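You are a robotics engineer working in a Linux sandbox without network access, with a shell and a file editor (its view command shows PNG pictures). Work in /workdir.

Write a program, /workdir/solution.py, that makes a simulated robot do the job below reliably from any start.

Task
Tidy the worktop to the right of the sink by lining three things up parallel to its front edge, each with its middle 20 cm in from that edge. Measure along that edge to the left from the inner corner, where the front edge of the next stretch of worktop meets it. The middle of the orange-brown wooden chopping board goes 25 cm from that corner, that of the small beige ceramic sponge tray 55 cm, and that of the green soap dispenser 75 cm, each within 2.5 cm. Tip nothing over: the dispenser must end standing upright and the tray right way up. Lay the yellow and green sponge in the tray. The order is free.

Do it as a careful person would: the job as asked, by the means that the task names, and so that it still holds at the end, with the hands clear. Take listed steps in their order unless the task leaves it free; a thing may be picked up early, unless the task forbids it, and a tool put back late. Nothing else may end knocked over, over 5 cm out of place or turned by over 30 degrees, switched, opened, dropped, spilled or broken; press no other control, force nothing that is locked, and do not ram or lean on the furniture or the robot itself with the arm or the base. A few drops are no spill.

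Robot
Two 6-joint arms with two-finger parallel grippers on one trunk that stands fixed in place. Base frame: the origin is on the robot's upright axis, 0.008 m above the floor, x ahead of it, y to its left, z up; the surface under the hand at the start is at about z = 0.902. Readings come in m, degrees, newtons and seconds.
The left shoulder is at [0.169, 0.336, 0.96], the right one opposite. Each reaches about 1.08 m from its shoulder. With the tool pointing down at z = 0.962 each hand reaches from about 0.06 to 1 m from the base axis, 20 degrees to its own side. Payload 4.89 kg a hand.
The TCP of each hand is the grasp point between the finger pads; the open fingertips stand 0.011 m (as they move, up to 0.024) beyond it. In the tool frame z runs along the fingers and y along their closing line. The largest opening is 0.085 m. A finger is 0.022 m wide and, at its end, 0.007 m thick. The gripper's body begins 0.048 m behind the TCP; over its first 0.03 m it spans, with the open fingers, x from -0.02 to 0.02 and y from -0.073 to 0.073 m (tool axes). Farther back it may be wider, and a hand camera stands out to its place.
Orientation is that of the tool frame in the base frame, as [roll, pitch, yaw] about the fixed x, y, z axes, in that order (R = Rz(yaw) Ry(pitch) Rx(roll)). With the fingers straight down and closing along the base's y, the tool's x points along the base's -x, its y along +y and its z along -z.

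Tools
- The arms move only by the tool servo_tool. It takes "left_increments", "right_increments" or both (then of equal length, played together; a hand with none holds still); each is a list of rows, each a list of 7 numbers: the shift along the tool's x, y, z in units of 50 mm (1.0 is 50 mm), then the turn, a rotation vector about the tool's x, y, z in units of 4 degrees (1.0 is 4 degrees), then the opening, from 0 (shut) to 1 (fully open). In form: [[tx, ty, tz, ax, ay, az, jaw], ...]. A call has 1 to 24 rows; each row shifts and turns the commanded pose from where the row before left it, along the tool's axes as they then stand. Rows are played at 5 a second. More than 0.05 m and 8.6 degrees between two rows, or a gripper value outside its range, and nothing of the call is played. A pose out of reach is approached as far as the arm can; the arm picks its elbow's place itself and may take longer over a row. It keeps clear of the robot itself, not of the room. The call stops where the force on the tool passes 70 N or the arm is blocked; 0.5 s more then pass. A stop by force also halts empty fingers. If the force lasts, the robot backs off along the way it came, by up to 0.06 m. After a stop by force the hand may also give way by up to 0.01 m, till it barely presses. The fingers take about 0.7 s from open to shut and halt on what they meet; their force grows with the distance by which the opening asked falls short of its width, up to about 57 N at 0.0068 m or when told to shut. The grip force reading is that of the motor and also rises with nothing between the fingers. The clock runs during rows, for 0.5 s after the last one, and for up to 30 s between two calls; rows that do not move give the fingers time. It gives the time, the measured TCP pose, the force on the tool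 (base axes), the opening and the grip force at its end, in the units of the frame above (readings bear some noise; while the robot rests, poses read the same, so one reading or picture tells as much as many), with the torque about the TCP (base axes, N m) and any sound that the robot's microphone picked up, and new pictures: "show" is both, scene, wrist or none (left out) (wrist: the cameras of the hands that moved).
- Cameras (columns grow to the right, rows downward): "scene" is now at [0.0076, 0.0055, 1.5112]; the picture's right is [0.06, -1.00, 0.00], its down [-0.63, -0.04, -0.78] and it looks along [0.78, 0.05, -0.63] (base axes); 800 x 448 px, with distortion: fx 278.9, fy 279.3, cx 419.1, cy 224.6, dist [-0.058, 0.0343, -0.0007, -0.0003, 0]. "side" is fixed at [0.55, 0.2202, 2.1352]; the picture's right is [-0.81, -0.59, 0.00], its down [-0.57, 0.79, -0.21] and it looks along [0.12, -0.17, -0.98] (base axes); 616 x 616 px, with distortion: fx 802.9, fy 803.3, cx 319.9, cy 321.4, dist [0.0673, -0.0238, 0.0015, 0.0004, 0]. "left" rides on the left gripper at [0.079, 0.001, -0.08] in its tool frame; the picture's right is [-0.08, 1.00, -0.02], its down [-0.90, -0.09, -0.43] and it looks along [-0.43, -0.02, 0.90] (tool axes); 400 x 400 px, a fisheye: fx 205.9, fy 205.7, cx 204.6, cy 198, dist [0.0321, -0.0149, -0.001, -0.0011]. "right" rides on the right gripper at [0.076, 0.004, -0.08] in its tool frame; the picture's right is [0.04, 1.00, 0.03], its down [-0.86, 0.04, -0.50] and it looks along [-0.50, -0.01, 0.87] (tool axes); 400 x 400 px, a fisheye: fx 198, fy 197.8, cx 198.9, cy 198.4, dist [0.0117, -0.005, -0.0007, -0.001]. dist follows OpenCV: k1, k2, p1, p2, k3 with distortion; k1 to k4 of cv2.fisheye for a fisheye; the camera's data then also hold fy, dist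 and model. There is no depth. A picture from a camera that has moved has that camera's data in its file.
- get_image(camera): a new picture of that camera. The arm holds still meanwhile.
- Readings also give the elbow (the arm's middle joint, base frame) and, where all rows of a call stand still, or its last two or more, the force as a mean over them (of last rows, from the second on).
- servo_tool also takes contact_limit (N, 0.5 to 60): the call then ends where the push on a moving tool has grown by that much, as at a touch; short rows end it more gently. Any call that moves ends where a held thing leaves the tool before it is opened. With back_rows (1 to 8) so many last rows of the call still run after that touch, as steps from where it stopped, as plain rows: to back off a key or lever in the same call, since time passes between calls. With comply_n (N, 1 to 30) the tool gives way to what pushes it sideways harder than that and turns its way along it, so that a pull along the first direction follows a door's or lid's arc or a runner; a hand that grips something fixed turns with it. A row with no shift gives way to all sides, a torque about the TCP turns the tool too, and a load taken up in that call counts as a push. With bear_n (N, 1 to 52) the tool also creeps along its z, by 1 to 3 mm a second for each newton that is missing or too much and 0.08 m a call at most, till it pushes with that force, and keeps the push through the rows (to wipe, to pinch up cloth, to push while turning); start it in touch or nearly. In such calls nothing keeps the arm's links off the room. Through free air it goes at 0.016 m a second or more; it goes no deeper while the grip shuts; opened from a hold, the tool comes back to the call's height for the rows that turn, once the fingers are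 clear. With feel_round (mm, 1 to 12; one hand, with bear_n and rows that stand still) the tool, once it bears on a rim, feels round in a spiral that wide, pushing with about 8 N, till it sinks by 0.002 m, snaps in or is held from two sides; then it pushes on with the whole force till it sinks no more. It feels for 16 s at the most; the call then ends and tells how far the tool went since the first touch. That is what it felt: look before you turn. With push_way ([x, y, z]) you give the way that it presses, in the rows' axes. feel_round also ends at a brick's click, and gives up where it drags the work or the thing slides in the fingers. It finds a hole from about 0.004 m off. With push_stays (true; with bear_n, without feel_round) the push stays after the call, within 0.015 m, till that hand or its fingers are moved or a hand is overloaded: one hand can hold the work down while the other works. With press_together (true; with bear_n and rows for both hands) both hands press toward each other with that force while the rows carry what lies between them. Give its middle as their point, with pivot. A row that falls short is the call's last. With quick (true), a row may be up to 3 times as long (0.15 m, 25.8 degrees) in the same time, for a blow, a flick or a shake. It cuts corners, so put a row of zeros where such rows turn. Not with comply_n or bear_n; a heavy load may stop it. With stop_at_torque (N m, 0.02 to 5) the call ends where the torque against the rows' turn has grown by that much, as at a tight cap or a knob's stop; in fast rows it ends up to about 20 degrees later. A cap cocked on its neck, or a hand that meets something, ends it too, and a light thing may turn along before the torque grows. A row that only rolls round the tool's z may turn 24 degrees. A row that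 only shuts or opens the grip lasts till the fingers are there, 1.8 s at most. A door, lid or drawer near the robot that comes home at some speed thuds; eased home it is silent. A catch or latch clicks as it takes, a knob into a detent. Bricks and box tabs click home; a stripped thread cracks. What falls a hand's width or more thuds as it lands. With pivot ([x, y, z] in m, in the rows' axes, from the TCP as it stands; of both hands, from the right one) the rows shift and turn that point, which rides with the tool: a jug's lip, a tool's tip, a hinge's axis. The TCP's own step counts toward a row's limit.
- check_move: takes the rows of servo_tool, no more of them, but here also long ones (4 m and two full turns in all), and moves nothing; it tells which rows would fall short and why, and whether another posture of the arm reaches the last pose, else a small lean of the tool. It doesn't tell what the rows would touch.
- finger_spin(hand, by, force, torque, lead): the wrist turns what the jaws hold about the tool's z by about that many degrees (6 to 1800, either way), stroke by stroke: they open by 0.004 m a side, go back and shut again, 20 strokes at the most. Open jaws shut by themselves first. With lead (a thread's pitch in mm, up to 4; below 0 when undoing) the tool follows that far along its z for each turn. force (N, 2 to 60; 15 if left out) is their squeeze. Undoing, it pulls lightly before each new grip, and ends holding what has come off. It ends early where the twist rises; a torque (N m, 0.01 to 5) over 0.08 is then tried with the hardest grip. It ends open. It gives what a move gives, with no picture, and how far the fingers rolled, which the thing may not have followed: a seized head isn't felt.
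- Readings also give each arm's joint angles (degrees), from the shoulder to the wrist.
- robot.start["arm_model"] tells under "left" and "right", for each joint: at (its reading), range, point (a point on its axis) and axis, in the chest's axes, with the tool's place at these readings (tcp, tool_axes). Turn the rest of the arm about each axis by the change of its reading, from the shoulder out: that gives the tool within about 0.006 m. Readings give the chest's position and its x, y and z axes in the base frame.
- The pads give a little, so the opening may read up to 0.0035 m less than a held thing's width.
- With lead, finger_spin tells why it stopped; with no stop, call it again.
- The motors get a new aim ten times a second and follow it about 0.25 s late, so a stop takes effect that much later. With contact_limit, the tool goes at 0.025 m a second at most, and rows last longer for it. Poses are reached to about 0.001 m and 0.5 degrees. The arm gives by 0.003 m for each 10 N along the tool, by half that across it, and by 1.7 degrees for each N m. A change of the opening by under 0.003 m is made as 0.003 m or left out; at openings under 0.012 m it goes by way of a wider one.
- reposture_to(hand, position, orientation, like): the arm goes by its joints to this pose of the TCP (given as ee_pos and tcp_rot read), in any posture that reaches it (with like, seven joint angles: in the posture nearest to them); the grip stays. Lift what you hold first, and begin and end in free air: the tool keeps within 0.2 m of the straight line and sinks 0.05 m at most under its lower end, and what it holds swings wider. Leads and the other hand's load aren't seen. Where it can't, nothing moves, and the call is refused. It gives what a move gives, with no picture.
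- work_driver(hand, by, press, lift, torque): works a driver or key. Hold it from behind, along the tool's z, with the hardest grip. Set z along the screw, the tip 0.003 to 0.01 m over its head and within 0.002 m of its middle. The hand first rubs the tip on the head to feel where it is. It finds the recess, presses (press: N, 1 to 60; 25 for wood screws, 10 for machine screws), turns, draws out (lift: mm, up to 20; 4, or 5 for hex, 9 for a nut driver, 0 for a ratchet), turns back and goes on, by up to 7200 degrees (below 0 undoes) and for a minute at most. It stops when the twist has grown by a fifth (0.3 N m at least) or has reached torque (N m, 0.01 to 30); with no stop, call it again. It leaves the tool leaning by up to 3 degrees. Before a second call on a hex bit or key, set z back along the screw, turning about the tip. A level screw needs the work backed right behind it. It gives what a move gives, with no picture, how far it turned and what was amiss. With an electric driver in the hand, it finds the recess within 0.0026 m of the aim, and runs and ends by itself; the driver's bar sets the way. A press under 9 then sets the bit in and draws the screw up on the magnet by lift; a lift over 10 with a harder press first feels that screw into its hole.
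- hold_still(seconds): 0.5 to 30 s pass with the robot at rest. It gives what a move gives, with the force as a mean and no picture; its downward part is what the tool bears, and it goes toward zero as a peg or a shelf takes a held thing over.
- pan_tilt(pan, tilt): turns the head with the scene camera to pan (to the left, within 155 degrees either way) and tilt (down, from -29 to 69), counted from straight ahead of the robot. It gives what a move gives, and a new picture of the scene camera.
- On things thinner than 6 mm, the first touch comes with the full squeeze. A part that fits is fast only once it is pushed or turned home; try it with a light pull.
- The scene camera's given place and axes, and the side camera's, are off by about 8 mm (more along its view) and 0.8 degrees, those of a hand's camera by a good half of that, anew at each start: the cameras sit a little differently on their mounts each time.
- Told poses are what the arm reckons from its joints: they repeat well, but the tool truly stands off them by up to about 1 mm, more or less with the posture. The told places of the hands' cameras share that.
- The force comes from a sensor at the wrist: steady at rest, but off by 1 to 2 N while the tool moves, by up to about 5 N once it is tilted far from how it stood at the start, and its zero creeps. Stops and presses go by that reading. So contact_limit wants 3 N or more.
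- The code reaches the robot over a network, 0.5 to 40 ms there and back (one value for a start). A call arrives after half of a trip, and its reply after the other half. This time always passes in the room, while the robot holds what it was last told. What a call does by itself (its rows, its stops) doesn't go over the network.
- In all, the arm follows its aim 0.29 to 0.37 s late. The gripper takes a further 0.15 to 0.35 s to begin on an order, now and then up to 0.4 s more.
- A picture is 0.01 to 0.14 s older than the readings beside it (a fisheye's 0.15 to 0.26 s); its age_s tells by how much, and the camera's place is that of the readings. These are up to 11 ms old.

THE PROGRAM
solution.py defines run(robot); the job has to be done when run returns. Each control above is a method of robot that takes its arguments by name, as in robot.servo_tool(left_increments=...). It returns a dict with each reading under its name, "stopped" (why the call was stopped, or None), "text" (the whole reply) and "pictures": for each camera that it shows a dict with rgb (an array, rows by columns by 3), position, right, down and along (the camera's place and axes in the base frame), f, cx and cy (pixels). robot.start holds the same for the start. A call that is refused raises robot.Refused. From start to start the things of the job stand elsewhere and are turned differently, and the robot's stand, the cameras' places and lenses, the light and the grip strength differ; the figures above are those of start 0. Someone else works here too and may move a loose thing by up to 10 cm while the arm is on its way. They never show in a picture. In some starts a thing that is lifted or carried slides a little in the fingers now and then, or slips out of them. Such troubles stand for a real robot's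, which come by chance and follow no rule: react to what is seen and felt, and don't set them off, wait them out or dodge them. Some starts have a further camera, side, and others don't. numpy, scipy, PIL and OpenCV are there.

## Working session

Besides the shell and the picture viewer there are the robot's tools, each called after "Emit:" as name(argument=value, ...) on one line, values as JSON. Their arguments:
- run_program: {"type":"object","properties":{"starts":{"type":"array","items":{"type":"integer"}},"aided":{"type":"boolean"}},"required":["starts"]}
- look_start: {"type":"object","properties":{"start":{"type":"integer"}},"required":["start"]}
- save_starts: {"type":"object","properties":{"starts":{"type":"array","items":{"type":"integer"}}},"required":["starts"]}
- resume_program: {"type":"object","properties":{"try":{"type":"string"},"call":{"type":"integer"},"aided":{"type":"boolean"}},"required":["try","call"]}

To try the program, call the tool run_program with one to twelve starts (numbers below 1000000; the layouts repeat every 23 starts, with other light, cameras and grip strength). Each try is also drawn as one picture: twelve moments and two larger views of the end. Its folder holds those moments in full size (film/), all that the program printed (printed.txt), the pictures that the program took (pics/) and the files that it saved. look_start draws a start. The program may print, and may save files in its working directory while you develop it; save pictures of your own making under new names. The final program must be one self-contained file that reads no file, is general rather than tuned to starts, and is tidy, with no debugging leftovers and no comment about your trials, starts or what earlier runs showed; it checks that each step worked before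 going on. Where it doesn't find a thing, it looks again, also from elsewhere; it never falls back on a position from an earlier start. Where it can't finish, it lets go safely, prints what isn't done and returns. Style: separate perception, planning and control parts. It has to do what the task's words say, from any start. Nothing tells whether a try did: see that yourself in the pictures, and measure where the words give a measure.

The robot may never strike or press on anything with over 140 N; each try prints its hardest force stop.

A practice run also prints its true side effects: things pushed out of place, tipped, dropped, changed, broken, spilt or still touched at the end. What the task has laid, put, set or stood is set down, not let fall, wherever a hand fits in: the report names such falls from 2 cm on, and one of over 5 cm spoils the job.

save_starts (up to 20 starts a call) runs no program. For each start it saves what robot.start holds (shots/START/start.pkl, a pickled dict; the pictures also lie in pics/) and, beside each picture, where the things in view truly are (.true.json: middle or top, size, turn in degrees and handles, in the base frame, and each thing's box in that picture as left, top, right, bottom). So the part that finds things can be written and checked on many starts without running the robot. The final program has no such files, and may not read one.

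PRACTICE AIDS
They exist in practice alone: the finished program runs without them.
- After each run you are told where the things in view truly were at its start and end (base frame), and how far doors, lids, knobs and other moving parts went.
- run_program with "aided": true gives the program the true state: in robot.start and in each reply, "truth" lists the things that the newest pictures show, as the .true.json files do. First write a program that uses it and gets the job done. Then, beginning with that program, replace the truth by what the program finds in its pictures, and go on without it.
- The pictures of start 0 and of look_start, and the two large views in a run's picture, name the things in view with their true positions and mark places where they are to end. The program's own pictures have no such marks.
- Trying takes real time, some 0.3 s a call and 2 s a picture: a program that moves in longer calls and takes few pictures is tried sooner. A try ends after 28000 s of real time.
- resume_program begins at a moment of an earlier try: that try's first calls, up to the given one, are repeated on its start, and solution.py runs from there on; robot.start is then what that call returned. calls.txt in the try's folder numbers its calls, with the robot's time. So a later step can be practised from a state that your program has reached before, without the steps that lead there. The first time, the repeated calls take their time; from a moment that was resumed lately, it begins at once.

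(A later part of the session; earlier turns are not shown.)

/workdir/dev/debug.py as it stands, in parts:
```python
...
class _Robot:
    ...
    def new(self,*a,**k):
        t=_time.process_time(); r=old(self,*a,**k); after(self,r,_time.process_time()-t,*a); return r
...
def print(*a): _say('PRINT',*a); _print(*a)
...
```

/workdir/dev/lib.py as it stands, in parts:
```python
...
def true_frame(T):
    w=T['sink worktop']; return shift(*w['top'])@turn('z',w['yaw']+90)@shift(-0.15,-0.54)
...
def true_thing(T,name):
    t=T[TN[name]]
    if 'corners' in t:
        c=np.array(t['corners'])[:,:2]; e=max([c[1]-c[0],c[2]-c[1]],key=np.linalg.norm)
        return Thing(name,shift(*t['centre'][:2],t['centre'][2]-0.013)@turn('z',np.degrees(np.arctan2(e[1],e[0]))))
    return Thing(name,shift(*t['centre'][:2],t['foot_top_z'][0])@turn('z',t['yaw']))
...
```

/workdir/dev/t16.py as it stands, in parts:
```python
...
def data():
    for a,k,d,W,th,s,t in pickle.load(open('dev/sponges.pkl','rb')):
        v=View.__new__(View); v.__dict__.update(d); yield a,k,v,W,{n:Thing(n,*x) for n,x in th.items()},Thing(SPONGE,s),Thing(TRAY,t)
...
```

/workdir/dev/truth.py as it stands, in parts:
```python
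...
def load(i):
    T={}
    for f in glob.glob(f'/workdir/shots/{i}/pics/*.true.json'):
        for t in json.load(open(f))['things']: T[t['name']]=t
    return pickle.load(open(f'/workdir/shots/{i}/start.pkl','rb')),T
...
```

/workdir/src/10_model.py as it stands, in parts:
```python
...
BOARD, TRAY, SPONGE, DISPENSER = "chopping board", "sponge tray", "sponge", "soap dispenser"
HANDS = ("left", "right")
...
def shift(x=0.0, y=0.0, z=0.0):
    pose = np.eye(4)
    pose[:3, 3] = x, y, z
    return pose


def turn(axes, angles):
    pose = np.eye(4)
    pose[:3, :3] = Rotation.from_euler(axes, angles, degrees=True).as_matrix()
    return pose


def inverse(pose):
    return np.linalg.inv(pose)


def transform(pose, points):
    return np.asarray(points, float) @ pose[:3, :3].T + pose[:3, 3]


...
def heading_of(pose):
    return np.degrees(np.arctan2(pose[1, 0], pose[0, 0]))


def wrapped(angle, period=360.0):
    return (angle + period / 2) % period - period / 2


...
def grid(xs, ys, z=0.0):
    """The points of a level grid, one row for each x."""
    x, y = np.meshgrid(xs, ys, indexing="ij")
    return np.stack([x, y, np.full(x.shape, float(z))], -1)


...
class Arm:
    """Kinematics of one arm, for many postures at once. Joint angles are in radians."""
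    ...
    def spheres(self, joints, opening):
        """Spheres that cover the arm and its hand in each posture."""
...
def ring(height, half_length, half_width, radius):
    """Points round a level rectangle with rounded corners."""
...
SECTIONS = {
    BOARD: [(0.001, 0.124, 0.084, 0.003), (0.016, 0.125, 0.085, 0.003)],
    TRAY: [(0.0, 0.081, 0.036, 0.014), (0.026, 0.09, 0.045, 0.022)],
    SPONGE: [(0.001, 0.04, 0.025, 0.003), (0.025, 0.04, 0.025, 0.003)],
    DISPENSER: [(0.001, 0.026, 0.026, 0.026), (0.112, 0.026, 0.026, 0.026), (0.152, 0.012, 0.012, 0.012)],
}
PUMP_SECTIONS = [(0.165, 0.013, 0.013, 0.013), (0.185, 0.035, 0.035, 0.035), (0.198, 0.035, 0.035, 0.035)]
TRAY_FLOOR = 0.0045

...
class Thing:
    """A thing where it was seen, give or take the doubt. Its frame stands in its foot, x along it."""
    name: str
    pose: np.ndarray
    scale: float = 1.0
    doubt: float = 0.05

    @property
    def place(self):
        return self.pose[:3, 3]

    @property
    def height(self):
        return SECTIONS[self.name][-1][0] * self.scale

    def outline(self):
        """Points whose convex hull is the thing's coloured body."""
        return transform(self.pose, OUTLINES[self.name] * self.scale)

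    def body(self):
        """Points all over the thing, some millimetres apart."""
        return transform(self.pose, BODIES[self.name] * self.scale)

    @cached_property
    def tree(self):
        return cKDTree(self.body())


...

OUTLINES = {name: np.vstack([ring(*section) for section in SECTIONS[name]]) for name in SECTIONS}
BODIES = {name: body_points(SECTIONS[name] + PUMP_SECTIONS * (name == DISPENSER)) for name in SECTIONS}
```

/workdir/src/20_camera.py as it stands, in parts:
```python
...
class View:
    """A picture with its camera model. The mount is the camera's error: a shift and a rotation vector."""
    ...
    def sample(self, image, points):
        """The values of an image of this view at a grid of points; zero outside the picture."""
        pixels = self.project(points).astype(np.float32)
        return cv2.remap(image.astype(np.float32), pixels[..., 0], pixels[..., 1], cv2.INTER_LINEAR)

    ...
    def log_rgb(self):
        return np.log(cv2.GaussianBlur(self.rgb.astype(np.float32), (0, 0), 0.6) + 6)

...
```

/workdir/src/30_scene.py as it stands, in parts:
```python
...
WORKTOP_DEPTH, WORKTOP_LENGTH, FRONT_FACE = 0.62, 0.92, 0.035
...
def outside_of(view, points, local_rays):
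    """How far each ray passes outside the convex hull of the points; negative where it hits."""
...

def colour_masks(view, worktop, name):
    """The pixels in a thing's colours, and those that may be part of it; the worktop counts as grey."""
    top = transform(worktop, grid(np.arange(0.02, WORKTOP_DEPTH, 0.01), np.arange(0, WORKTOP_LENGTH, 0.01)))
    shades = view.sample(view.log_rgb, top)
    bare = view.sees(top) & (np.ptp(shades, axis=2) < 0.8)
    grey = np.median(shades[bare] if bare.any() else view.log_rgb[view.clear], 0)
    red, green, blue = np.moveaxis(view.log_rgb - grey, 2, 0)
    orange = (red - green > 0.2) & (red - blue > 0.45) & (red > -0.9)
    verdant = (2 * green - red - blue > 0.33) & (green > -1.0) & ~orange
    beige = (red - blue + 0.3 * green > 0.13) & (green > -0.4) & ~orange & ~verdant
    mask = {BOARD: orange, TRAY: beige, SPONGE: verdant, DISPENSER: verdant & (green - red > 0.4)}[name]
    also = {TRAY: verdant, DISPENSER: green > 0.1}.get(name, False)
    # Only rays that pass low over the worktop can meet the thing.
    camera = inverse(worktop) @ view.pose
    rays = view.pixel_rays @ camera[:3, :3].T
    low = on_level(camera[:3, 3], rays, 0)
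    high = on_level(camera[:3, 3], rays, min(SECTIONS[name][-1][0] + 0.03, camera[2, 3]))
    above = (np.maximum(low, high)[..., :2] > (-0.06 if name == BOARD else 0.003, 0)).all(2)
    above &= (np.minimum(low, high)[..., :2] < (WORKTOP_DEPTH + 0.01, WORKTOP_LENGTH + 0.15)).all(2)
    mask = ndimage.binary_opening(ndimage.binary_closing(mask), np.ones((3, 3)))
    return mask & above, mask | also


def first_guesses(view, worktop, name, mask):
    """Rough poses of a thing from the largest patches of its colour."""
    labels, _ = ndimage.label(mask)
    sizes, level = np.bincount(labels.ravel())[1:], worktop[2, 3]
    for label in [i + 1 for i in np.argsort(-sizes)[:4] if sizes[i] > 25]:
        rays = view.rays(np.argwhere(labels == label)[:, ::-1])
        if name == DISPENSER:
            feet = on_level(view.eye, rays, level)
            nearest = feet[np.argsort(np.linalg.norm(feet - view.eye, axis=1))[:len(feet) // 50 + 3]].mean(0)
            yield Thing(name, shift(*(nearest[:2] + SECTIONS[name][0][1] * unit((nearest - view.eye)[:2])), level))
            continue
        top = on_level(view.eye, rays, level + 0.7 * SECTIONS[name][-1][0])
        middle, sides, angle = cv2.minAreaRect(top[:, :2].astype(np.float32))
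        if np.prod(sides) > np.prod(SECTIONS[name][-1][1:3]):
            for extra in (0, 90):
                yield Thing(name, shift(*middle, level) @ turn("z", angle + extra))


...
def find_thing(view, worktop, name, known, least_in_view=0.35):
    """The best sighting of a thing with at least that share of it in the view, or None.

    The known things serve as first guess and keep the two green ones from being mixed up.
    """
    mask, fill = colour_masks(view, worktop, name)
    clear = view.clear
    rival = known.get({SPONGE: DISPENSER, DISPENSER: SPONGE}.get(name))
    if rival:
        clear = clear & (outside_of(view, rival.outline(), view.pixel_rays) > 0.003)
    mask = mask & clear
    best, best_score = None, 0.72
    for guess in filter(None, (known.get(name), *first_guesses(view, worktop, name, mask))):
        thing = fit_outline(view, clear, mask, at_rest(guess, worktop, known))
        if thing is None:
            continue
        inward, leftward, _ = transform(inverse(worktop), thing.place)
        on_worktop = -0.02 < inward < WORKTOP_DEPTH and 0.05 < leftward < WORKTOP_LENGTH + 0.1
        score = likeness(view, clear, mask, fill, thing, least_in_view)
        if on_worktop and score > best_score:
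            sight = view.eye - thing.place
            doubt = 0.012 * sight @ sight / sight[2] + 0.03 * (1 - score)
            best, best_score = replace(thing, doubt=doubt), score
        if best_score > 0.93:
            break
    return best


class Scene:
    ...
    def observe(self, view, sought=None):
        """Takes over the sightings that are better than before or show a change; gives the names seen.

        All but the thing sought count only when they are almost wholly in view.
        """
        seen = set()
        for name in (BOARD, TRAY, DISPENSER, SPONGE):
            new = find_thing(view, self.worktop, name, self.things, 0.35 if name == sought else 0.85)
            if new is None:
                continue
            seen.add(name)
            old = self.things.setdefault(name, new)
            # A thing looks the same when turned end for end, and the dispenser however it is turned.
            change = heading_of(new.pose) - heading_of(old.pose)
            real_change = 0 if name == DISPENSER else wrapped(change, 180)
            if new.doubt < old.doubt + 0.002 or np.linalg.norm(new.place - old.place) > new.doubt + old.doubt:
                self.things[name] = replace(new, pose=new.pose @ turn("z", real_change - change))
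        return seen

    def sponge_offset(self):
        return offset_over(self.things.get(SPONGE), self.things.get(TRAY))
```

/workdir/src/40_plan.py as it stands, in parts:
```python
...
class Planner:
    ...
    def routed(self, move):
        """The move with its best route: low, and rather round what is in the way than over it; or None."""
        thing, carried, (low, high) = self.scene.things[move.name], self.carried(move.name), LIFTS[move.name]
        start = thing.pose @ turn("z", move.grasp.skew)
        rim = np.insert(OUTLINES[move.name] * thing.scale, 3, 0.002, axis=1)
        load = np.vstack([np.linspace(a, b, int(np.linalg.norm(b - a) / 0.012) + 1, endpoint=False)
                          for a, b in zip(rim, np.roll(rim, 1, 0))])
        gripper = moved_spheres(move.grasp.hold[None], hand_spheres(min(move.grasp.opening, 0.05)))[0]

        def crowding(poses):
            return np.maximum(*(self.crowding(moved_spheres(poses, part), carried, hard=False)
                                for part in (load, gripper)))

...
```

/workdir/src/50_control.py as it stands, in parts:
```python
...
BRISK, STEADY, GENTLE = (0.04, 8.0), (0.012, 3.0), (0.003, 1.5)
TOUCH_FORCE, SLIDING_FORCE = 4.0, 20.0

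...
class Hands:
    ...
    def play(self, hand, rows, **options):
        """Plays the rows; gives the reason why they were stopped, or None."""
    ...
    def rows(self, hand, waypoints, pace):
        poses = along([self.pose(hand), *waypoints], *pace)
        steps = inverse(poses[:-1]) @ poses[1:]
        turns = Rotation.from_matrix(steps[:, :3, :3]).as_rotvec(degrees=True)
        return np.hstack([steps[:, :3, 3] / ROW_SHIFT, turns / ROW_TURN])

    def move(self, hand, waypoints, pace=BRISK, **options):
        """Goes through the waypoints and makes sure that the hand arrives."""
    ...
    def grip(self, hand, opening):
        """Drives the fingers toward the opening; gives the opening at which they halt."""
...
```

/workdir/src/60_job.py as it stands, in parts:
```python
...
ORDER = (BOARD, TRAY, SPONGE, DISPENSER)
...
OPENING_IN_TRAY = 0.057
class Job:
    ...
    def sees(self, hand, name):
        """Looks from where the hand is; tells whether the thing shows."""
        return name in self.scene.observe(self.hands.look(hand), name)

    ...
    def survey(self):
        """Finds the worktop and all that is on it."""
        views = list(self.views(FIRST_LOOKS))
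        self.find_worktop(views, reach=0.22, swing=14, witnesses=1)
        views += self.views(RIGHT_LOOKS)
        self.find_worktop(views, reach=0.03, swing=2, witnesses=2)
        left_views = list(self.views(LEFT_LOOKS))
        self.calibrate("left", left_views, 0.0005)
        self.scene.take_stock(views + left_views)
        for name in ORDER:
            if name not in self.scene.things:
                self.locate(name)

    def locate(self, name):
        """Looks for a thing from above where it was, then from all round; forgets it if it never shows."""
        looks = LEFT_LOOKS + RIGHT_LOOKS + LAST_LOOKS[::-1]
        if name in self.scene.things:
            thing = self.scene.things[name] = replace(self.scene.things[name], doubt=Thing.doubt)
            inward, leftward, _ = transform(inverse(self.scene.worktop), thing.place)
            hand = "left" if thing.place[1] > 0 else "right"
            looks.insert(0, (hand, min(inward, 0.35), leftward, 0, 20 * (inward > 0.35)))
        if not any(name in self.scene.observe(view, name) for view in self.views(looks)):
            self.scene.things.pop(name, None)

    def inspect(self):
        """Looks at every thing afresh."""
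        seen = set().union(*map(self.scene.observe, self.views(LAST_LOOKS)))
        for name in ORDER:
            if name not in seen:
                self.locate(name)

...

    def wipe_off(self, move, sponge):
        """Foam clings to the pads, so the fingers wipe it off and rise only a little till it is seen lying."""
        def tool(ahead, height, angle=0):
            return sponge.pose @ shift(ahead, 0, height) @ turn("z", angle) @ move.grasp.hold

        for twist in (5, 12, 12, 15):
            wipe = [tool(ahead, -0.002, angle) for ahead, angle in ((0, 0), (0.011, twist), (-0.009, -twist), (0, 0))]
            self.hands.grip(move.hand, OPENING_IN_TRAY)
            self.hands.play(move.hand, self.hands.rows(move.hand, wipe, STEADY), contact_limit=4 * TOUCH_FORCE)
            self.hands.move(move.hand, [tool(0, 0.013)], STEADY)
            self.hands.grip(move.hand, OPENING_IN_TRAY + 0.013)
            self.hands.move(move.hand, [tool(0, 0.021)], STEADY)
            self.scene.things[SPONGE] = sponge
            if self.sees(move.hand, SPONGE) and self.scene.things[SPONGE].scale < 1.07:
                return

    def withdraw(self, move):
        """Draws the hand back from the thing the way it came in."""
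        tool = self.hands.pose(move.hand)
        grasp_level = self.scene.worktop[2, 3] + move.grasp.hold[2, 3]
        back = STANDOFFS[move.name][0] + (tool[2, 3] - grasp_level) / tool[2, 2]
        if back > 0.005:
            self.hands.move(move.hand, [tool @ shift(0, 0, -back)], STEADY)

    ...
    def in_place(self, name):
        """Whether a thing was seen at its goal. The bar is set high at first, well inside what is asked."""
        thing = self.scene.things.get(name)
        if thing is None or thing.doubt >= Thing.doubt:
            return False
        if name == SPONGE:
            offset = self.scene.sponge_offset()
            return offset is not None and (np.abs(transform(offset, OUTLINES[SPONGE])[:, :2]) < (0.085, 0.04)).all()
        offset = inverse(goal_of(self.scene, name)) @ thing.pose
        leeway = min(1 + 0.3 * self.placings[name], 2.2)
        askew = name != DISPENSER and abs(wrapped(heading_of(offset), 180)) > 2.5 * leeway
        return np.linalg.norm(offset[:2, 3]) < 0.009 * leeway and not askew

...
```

View /workdir/dev/m.png

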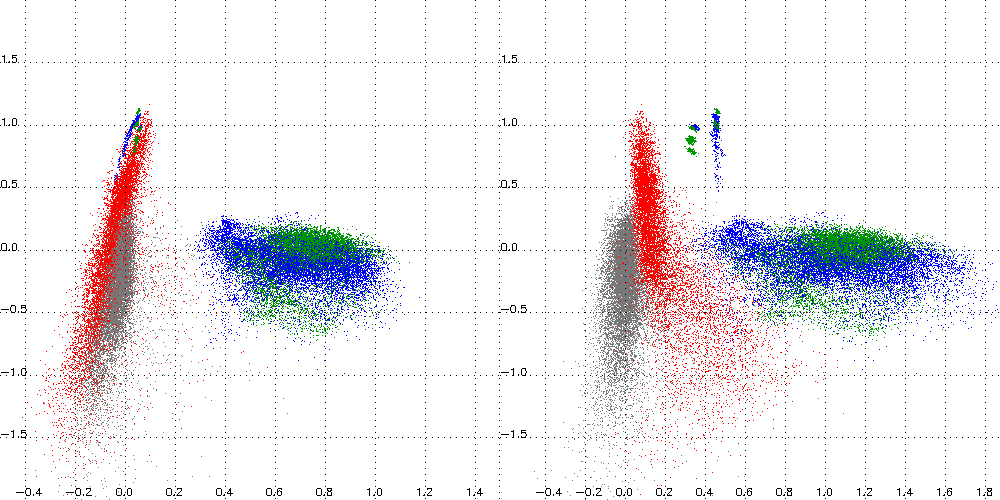

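```bash
cd /workdir && cat dev/truth.py | head -20; cat > dev/t17.py <<'E'
exec(open('/workdir/dev/lib.py').read())
sys.path.insert(0,'dev'); from truth import load
def startviews(i):
    st,T=load(i); arms={h:Arm(st,h) for h in HANDS}
    sp=np.vstack([arms[h].spheres(np.radians(st[h+'_joint angles'])[arms[h].used][None],st[h+'_gripper_width'])[0] for h in HANDS])
    return [View(h,st['pictures'][h],sp,np.zeros(6)) for h in HANDS],T
if __name__=='__main__':
 for i in sorted(int(d) for d in os.listdir('shots')):
    if i<int(sys.argv[1]): continue
    V,T=startviews(i)
    if 'sponge' not in T: continue
    W=true_frame(T); s=true_thing(T,SPONGE); t=true_thing(T,TRAY)
    for v in V:
        top=transform(W,grid(np.arange(0.02,WORKTOP_DEPTH,0.01),np.arange(0,WORKTOP_LENGTH,0.01))); sh=v.sample(v.log_rgb,top); bare=v.sees(top)&(np.ptp(sh,axis=2)<.8)
        grey=np.median(sh[bare],0); c=v.log_rgb-grey; r,g,b=np.moveaxis(c,2,0); tint=2*g-r-b
        m=(outside_of(v,s.outline(),v.pixel_rays)<0.004)&v.clear&(g>.4)&(tint>.15); m=ndimage.binary_erosion(m)
        mt=(outside_of(v,t.outline(),v.pixel_rays)<-0.006)&v.clear&(g>.3)
        if m.sum()>25 and m.sum()>.25*((outside_of(v,s.outline(),v.pixel_rays)<0).sum()): print(i,v.camera[0],'grey',np.exp(grey).astype(int)-6,'yellow tint',np.round(np.percentile(tint[m],(10,50)),2),'g %.2f'%np.median(g[m]),'r-g %.2f'%np.median((r-g)[m]),np.median(v.rgb[m],0).astype(int),'tray',np.round(np.percentile(tint[mt],(50,97)),2) if mt.sum()>10 else '')
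E
python dev/t17.py 0
```

```text
import json,glob,pickle,numpy as np
def load(i):
    T={}
    for f in glob.glob(f'/workdir/shots/{i}/pics/*.true.json'):
        for t in json.load(open(f))['things']: T[t['name']]=t
    return pickle.load(open(f'/workdir/shots/{i}/start.pkl','rb')),T
if __name__=='__main__':
    names=set()
    for i in range(40):
        s,T=load(i); names|=set(T)
        w=T['sink worktop']; a=np.radians(w['yaw']+90); n=np.array([np.cos(a),np.sin(a)]); l=np.array([-n[1],n[0]])
        o=np.array(w['top'][:2])
        # start 0: tray goal (0.616,-0.082) -> offset
        def uv(p):
            d=np.array(p[:2])-o; return '(%.2f,%.2f)'%(d@l+0.54,d@n+0.15)
        print(i,'side' in s['pictures'],'edge x %.2f yaw %d z %.3f'%(o[0]-0.15,w['yaw']+90,w['top'][2]),' '.join(k.split()[-1][:5]+uv(T[k]['centre'])+('%d'%(T[k]['yaw']-w['yaw']) if 'yaw' in T[k] else '') for k in ['wooden chopping board','sponge tray','soap dispenser','sponge','whisk'] if k in T), [k for k in T if k.split()[0] not in('wooden','sponge','soap','whisk','sink','worktop','mixer')], s['pictures']['scene']['f'])
    print(names)
13 l grey [72 59 55] yellow tint [0.47 0.52] g 0.77 r-g -0.07 [156 141  84] tray [0.15 0.16]
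17 l grey [82 73 67] yellow tint [0.35 0.38] g 0.82 r-g -0.05 [193 183 118] tray 
```

```bash
cd /workdir && cat > dev/t18.py <<'E'
exec(open('/workdir/dev/lib.py').read())
sys.path.insert(0,'dev'); from truth import load
out=[]
for i in sorted(int(d) for d in os.listdir('shots')):
    st,T=load(i)
    if 'sponge' not in T: out.append('%d:?'%i); continue
    s=true_thing(T,SPONGE); v=View('scene',st['pictures']['scene'],np.zeros((0,4)),np.zeros(6))
    r,g,b=np.moveaxis(v.log_rgb,2,0); m=outside_of(v,s.outline(),v.pixel_rays)<0.02; c=np.median(v.log_rgb[outside_of(v,s.outline(),v.pixel_rays)<0.06],0)
    r,g,b=r-c[0],g-c[1],b-c[2]; G=(m&(g-r>.3)).sum(); Y=(m&(g>.4)&(2*g-r-b>.22)&(g-r<.2)).sum()
    out.append('%d:%s'%(i,'YELLOW' if Y>G else 'g' if G>10 else '?'))
print(*out)
E
python dev/t18.py
```

```text
0:g 1:g 2:g 3:g 4:g 5:g 6:g 7:g 8:g 9:g 10:g 11:g 12:g 13:g 14:g 15:g 16:g 17:g 18:g 19:g 20:g 21:g 22:g 23:g 24:g 25:g 26:g 27:g 28:g 29:g 30:g 31:g 32:g 33:g 34:g 35:g 36:g 37:g 38:g 39:g
```

```bash
cd /workdir && cat > dev/t19.py <<'E'
exec(open('/workdir/dev/t16.py').read().split("if __name__")[0])
import inspect as _i
src=open('src/30_scene.py').read(); a=src.index('def colour_masks'); b=src.index('def first_guesses'); fn=src[a:b]
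mode=sys.argv[1]
if mode in'BC':
    rule={'B':"(verdant & (green - red > 0.22)) | ((2*green-red-blue > np.maximum(0.22, 0.5 - 0.6 * green)) & ~orange)",'C':"(verdant & (green - red > 0.25)) | ((2*green-red-blue > 0.22) & (green > 0.65) & ~orange)"}[mode]
    exec(fn.replace("SPONGE: verdant,","SPONGE: %s,"%rule).replace("also = {","also = {SPONGE: verdant | (green < -0.8), "))
if mode=='C': OUTLINES[SPONGE]=np.vstack([ring(.02,.04,.025,.003),ring(.026,.04,.025,.003)])
R={}
for a,k,v,W,th,s,t in data():
    th={**th,TRAY:t}; th.pop(SPONGE,None); x=find_thing(v,W,SPONGE,th)
    k+=' near' if np.linalg.norm(v.eye-s.place)<.2 else ' far'; k+=' Y' if a.startswith('007_start22') and int(a.split(':')[1])>33 else ''
    R.setdefault(k,[]).append((np.nan,)*3 if x is None else (np.linalg.norm((x.place-s.place)[:2])*1000,abs(wrapped(heading_of(x.pose)-heading_of(s.pose),180)),x.scale))
for k,r in sorted(R.items()):
    r=np.array(r); print(mode,k,'n',len(r),'missed',np.isnan(r[:,0]).sum(),'pos',np.nanpercentile(r[:,0],(50,90,100)).round(1),'ang',np.nanpercentile(r[:,1],(50,90,100)).round(1),'scale',np.nanpercentile(r[:,2],(0,50,100)).round(3))
E
(python dev/t19.py A > /tmp/a.txt 2>&1; python dev/t19.py C >> /tmp/a.txt 2>&1) & python dev/t19.py B > /tmp/b.txt 2>&1; wait; cat /tmp/a.txt /tmp/b.txt
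```

```text
A top far n 47 missed 0 pos [1.5 2.9 5.6] ang [0.6 1.3 2.1] scale [0.992 1.012 1.033]
A top far Y n 2 missed 0 pos [2.4 3.8 4.1] ang [1.  1.2 1.2] scale [0.992 1.002 1.013]
A top near n 77 missed 0 pos [1.3 2.4 9.2] ang [0.3 1.1 2.3] scale [0.982 1.024 1.034]
A top near Y n 3 missed 0 pos [1.4 1.6 1.6] ang [0.4 1.1 1.2] scale [1.01  1.013 1.02 ]
A tray far n 72 missed 19 pos [1.6 4.  8.4] ang [ 1.3  3.9 11. ] scale [0.991 1.003 1.05 ]
A tray far Y n 6 missed 2 pos [1.7 2.2 2.3] ang [1.7 2.6 2.9] scale [0.988 0.995 1.01 ]
A tray near n 28 missed 20 pos [  3.1  78.  239.5] ang [ 4.6  9.7 11.7] scale [1.016 1.03  1.049]
C top far n 47 missed 0 pos [ 1.9 10.5 15.9] ang [0.5 1.1 2.4] scale [0.994 1.015 1.049]
C top far Y n 2 missed 0 pos [0.6 0.8 0.8] ang [0.3 0.4 0.4] scale [0.997 1.001 1.006]
C top near n 77 missed 0 pos [ 3.3 13.4 17.9] ang [0.4 1.3 3. ] scale [0.979 1.036 1.066]
C top near Y n 3 missed 0 pos [1.3 5.6 6.7] ang [0.3 0.4 0.5] scale [1.004 1.004 1.015]
C tray far n 72 missed 0 pos [1.  2.1 4.3] ang [0.4 1.1 1.8] scale [0.989 0.996 1.015]
C tray far Y n 6 missed 0 pos [1.9 3.  3.9] ang [0.3 0.6 0.7] scale [0.985 0.994 1.01 ]
C tray near n 28 missed 0 pos [2.2 4.5 5.2] ang [0.5 1.  1.2] scale [0.982 0.994 1.017]
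B top far n 47 missed 0 pos [1.4 3.6 6.3] ang [0.5 1.1 3.3] scale [0.972 1.01  1.022]
B top far Y n 2 missed 0 pos [2.1 2.8 3. ] ang [0.6 1.  1.1] scale [0.992 1.    1.008]
B top near n 77 missed 0 pos [ 1.2  7.9 16.1] ang [0.4 1.  1.9] scale [0.94  1.019 1.033]
B top near Y n 3 missed 0 pos [1.1 1.6 1.7] ang [0.4 0.5 0.6] scale [1.006 1.01  1.011]
B tray far n 72 missed 0 pos [ 1.8  6.5 11.6] ang [0.5 1.7 3.2] scale [0.971 1.    1.021]
B tray far Y n 6 missed 0 pos [5.7 8.1 9.1] ang [0.6 2.2 2.5] scale [0.979 0.99  1.013]
B tray near n 28 missed 0 pos [ 9.4 12.5 12.8] ang [0.7 1.1 1.5] scale [0.935 0.976 1.032]
```

```bash
cd /workdir && python - <<'E'
p='src/30_scene.py'; s=open(p).read()
def rep(a,b):
    global s
    assert s.count(a)==1,(s.count(a),a)
    s=s.replace(a,b)
rep('''    """The pixels in a thing's colours, and those that may be part of it; the worktop counts as grey."""
''','''    """A mask for each colour that a thing may be known by, and one of all that may be part of it.

    Colours are taken against the worktop, which counts as grey.
    """
''')
rep('''    mask = {BOARD: orange, TRAY: beige, SPONGE: verdant, DISPENSER: verdant & (green - red > 0.4)}[name]
    also = {TRAY: verdant, DISPENSER: green > 0.1}.get(name, False)
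''','''    pad = (green - red > 0.25) & (green - blue > 0.05) & (green > -1.7)
    foam = (2 * green - red - blue > 0.22) & (green > 0.55) & ~orange
    masks = {BOARD: [orange], TRAY: [beige], SPONGE: [pad, foam], DISPENSER: [verdant & (green - red > 0.4)]}[name]
    masks = [ndimage.binary_opening(ndimage.binary_closing(mask), np.ones((3, 3))) for mask in masks]
    fill = np.any(masks, 0) | {TRAY: verdant, DISPENSER: green > 0.1}.get(name, False)
''')
rep('''    mask = ndimage.binary_opening(ndimage.binary_closing(mask), np.ones((3, 3)))
    return mask & above, mask | also
''','''    return [mask & above for mask in masks], fill
''')
rep('''    mask, fill = colour_masks(view, worktop, name)
''','''    masks, fill = colour_masks(view, worktop, name)
''')
rep('''    mask = mask & clear
    best, best_score = None, 0.72
    for guess in filter(None, (known.get(name), *first_guesses(view, worktop, name, mask))):
''','''    guesses = ((mask, guess) for mask in masks & clear
               for guess in (known.get(name), *first_guesses(view, worktop, name, mask)) if guess)
    best, best_score = None, 0.72
    for mask, guess in guesses:
''')
open(p,'w').write(s)
p='src/10_model.py'; s=open(p).read()
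rep('''        """Points whose convex hull is the thing's coloured body."""
        return transform(self.pose, OUTLINES[self.name] * self.scale)''','''        """Points whose convex hull is the part of the thing that it is known by."""
        return transform(self.pose, OUTLINES[self.name] * self.scale)''')
rep('''OUTLINES = {name: np.vstack([ring(*section) for section in SECTIONS[name]]) for name in SECTIONS}
''','''RIMS = {name: np.vstack([ring(*section) for section in SECTIONS[name]]) for name in SECTIONS}
OUTLINES = {**RIMS, SPONGE: np.vstack([ring(*section) for section in SPONGE_TOP_SECTIONS])}
''')
rep('''TRAY_FLOOR = 0.0045''','''SPONGE_TOP_SECTIONS = [(0.02, 0.04, 0.025, 0.003), (0.026, 0.04, 0.025, 0.003)]
TRAY_FLOOR = 0.0045''')
open(p,'w').write(s)
p='src/40_plan.py'; s=open(p).read(); rep("OUTLINES[move.name]","RIMS[move.name]"); open(p,'w').write(s)
p='src/60_job.py'; s=open(p).read(); rep("OUTLINES[SPONGE]","RIMS[SPONGE]"); open(p,'w').write(s)
E
sed -i 's/^R={}/R={}; BAD=[]/; s/^for k,r in sorted(R.items()):/    if not R[k][-1][0]<4.5: BAD.append(a+" %.0f"%R[k][-1][0])\nprint(BAD)\nfor k,r in sorted(R.items()):/' dev/t19.py; python dev/t19.py D
```

```text
['007_start1:26 5']
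D top far n 47 missed 0 pos [1.4 2.2 3.3] ang [0.4 0.8 1.1] scale [0.994 1.004 1.017]
D top far Y n 2 missed 0 pos [0.7 0.9 1. ] ang [0.3 0.4 0.4] scale [0.999 1.005 1.01 ]
D top near n 77 missed 0 pos [1.4 2.4 5.5] ang [0.4 0.9 2.1] scale [0.976 1.011 1.025]
D top near Y n 3 missed 0 pos [0.8 1.  1. ] ang [0.2 0.2 0.2] scale [1.005 1.006 1.01 ]
D tray far n 72 missed 0 pos [1.  1.9 3.2] ang [0.4 1.1 1.8] scale [0.989 0.995 1.016]
D tray far Y n 6 missed 0 pos [1.8 2.7 3.4] ang [0.3 0.8 0.8] scale [0.99  0.997 1.014]
D tray near n 28 missed 0 pos [1.8 2.5 2.9] ang [0.6 1.1 1.3] scale [0.986 1.004 1.018]
```

```bash
cd /workdir && python - <<'E'
p='src/30_scene.py'; s=open(p).read()
def rep(a,b):
    global s
    assert s.count(a)==1,(s.count(a),a)
    s=s.replace(a,b)
rep('''        All but the thing sought count only when they are almost wholly in view.
''','''        All but the thing sought count only when they are seen well and almost whole.
''')
rep('''            if new is None:
                continue
            seen.add(name)''','''            if new is None or (name != sought and new.doubt > 0.011):
                continue
            seen.add(name)''')
rep('''            if new.doubt < old.doubt + 0.002 or np.linalg.norm(new.place - old.place) > new.doubt + old.doubt:
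''','''            moved = np.linalg.norm(new.place - old.place) + np.radians(abs(real_change)) * SECTIONS[name][0][1]
            if new.doubt < old.doubt + 0.002 or moved > new.doubt + old.doubt:
''')
rep('''    def sponge_offset(self):''','''    def distrust(self, name):
        """Keeps a thing's place only as a hint till it is seen again."""
        if name in self.things:
            self.things[name] = replace(self.things[name], doubt=UNSEEN)

    def sponge_offset(self):''')
open(p,'w').write(s)
p='src/10_model.py'; s=open(p).read()
rep("    doubt: float = 0.05","    doubt: float = UNSEEN")
rep("TRAY_FLOOR = 0.0045\n","TRAY_FLOOR = 0.0045\nUNSEEN = 0.05  # The doubt about a place that is only presumed.\n")
open(p,'w').write(s)
p='src/60_job.py'; s=open(p).read()
rep('''        if name in self.scene.things:
            thing = self.scene.things[name] = replace(self.scene.things[name], doubt=Thing.doubt)
            inward, leftward, _ = transform(inverse(self.scene.worktop), thing.place)
            hand = "left" if thing.place[1] > 0 else "right"
''','''        self.scene.distrust(name)
        if name in self.scene.things:
            place = self.scene.things[name].place
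            inward, leftward, _ = transform(inverse(self.scene.worktop), place)
            hand = "left" if place[1] > 0 else "right"
''')
rep('''        seen = set().union(''','''        for name in ORDER:
            self.scene.distrust(name)
        seen = set().union(''')
rep("thing.doubt >= Thing.doubt","thing.doubt >= UNSEEN")
a=s.index("    def wipe_off"); b=s.index("    def withdraw")
s=s[:a]+'''    def wipe_off(self, move, sponge):
        """Foam clings to the pads, so they are wiped off it, and rise by stages while it is seen to stay."""
        def tool(ahead, height, angle=0):
            return sponge.pose @ shift(ahead, 0, height) @ turn("z", angle) @ move.grasp.hold

        def stays(height):
            self.hands.move(move.hand, [tool(0, height)], STEADY)
            self.scene.things[SPONGE] = sponge
            return self.sees(move.hand, SPONGE) and self.scene.things[SPONGE].scale < 1.05

        for twist in (0, 10, 12, 15):
            wipe = [tool(0.01 * way, -0.002, twist * way) for way in (0, 1, -1, 0)]
            self.hands.grip(move.hand, OPENING_IN_TRAY)
            self.hands.play(move.hand, self.hands.rows(move.hand, wipe, STEADY), contact_limit=WIPING_FORCE)
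            self.hands.move(move.hand, [tool(0, 0.013)], STEADY)
            self.hands.grip(move.hand, OPENING_IN_TRAY + 0.013)
            if stays(0.021) and stays(0.04):
                return

'''+s[b:]
open(p,'w').write(s)
p='src/50_control.py'; s=open(p).read()
rep("TOUCH_FORCE, SLIDING_FORCE = 4.0, 20.0","TOUCH_FORCE, WIPING_FORCE, SLIDING_FORCE = 4.0, 16.0, 20.0")
open(p,'w').write(s)
E
python - <<'E'
import json,glob,numpy as np
S={}
for i in range(40):
    for f in glob.glob(f'/workdir/shots/{i}/pics/*scene*.true.json'):
        for t in json.load(open(f))['things']:
            if t['name'] in('sponge tray','wooden chopping board','soap dispenser'): S.setdefault(t['name'],[]).append(t['size'])
            if t['name']=='sponge':
                c=np.array(t['corners']); S.setdefault('sponge',[]).append(sorted([np.linalg.norm(c[1]-c[0]),np.linalg.norm(c[2]-c[1])]))
for k,v in S.items(): print(k,np.min(v,0),np.max(v,0))
E
cat src/*.py dev/debug.py > solution.py; python -c "import solution"
```

```text
soap dispenser [0.058 0.05  0.167] [0.058 0.05  0.167]
wooden chopping board [0.25  0.17  0.017] [0.25  0.17  0.017]
sponge tray [0.18  0.09  0.026] [0.18  0.09  0.026]
sponge [0.04882622 0.07930952] [0.05151699 0.08195731]
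```

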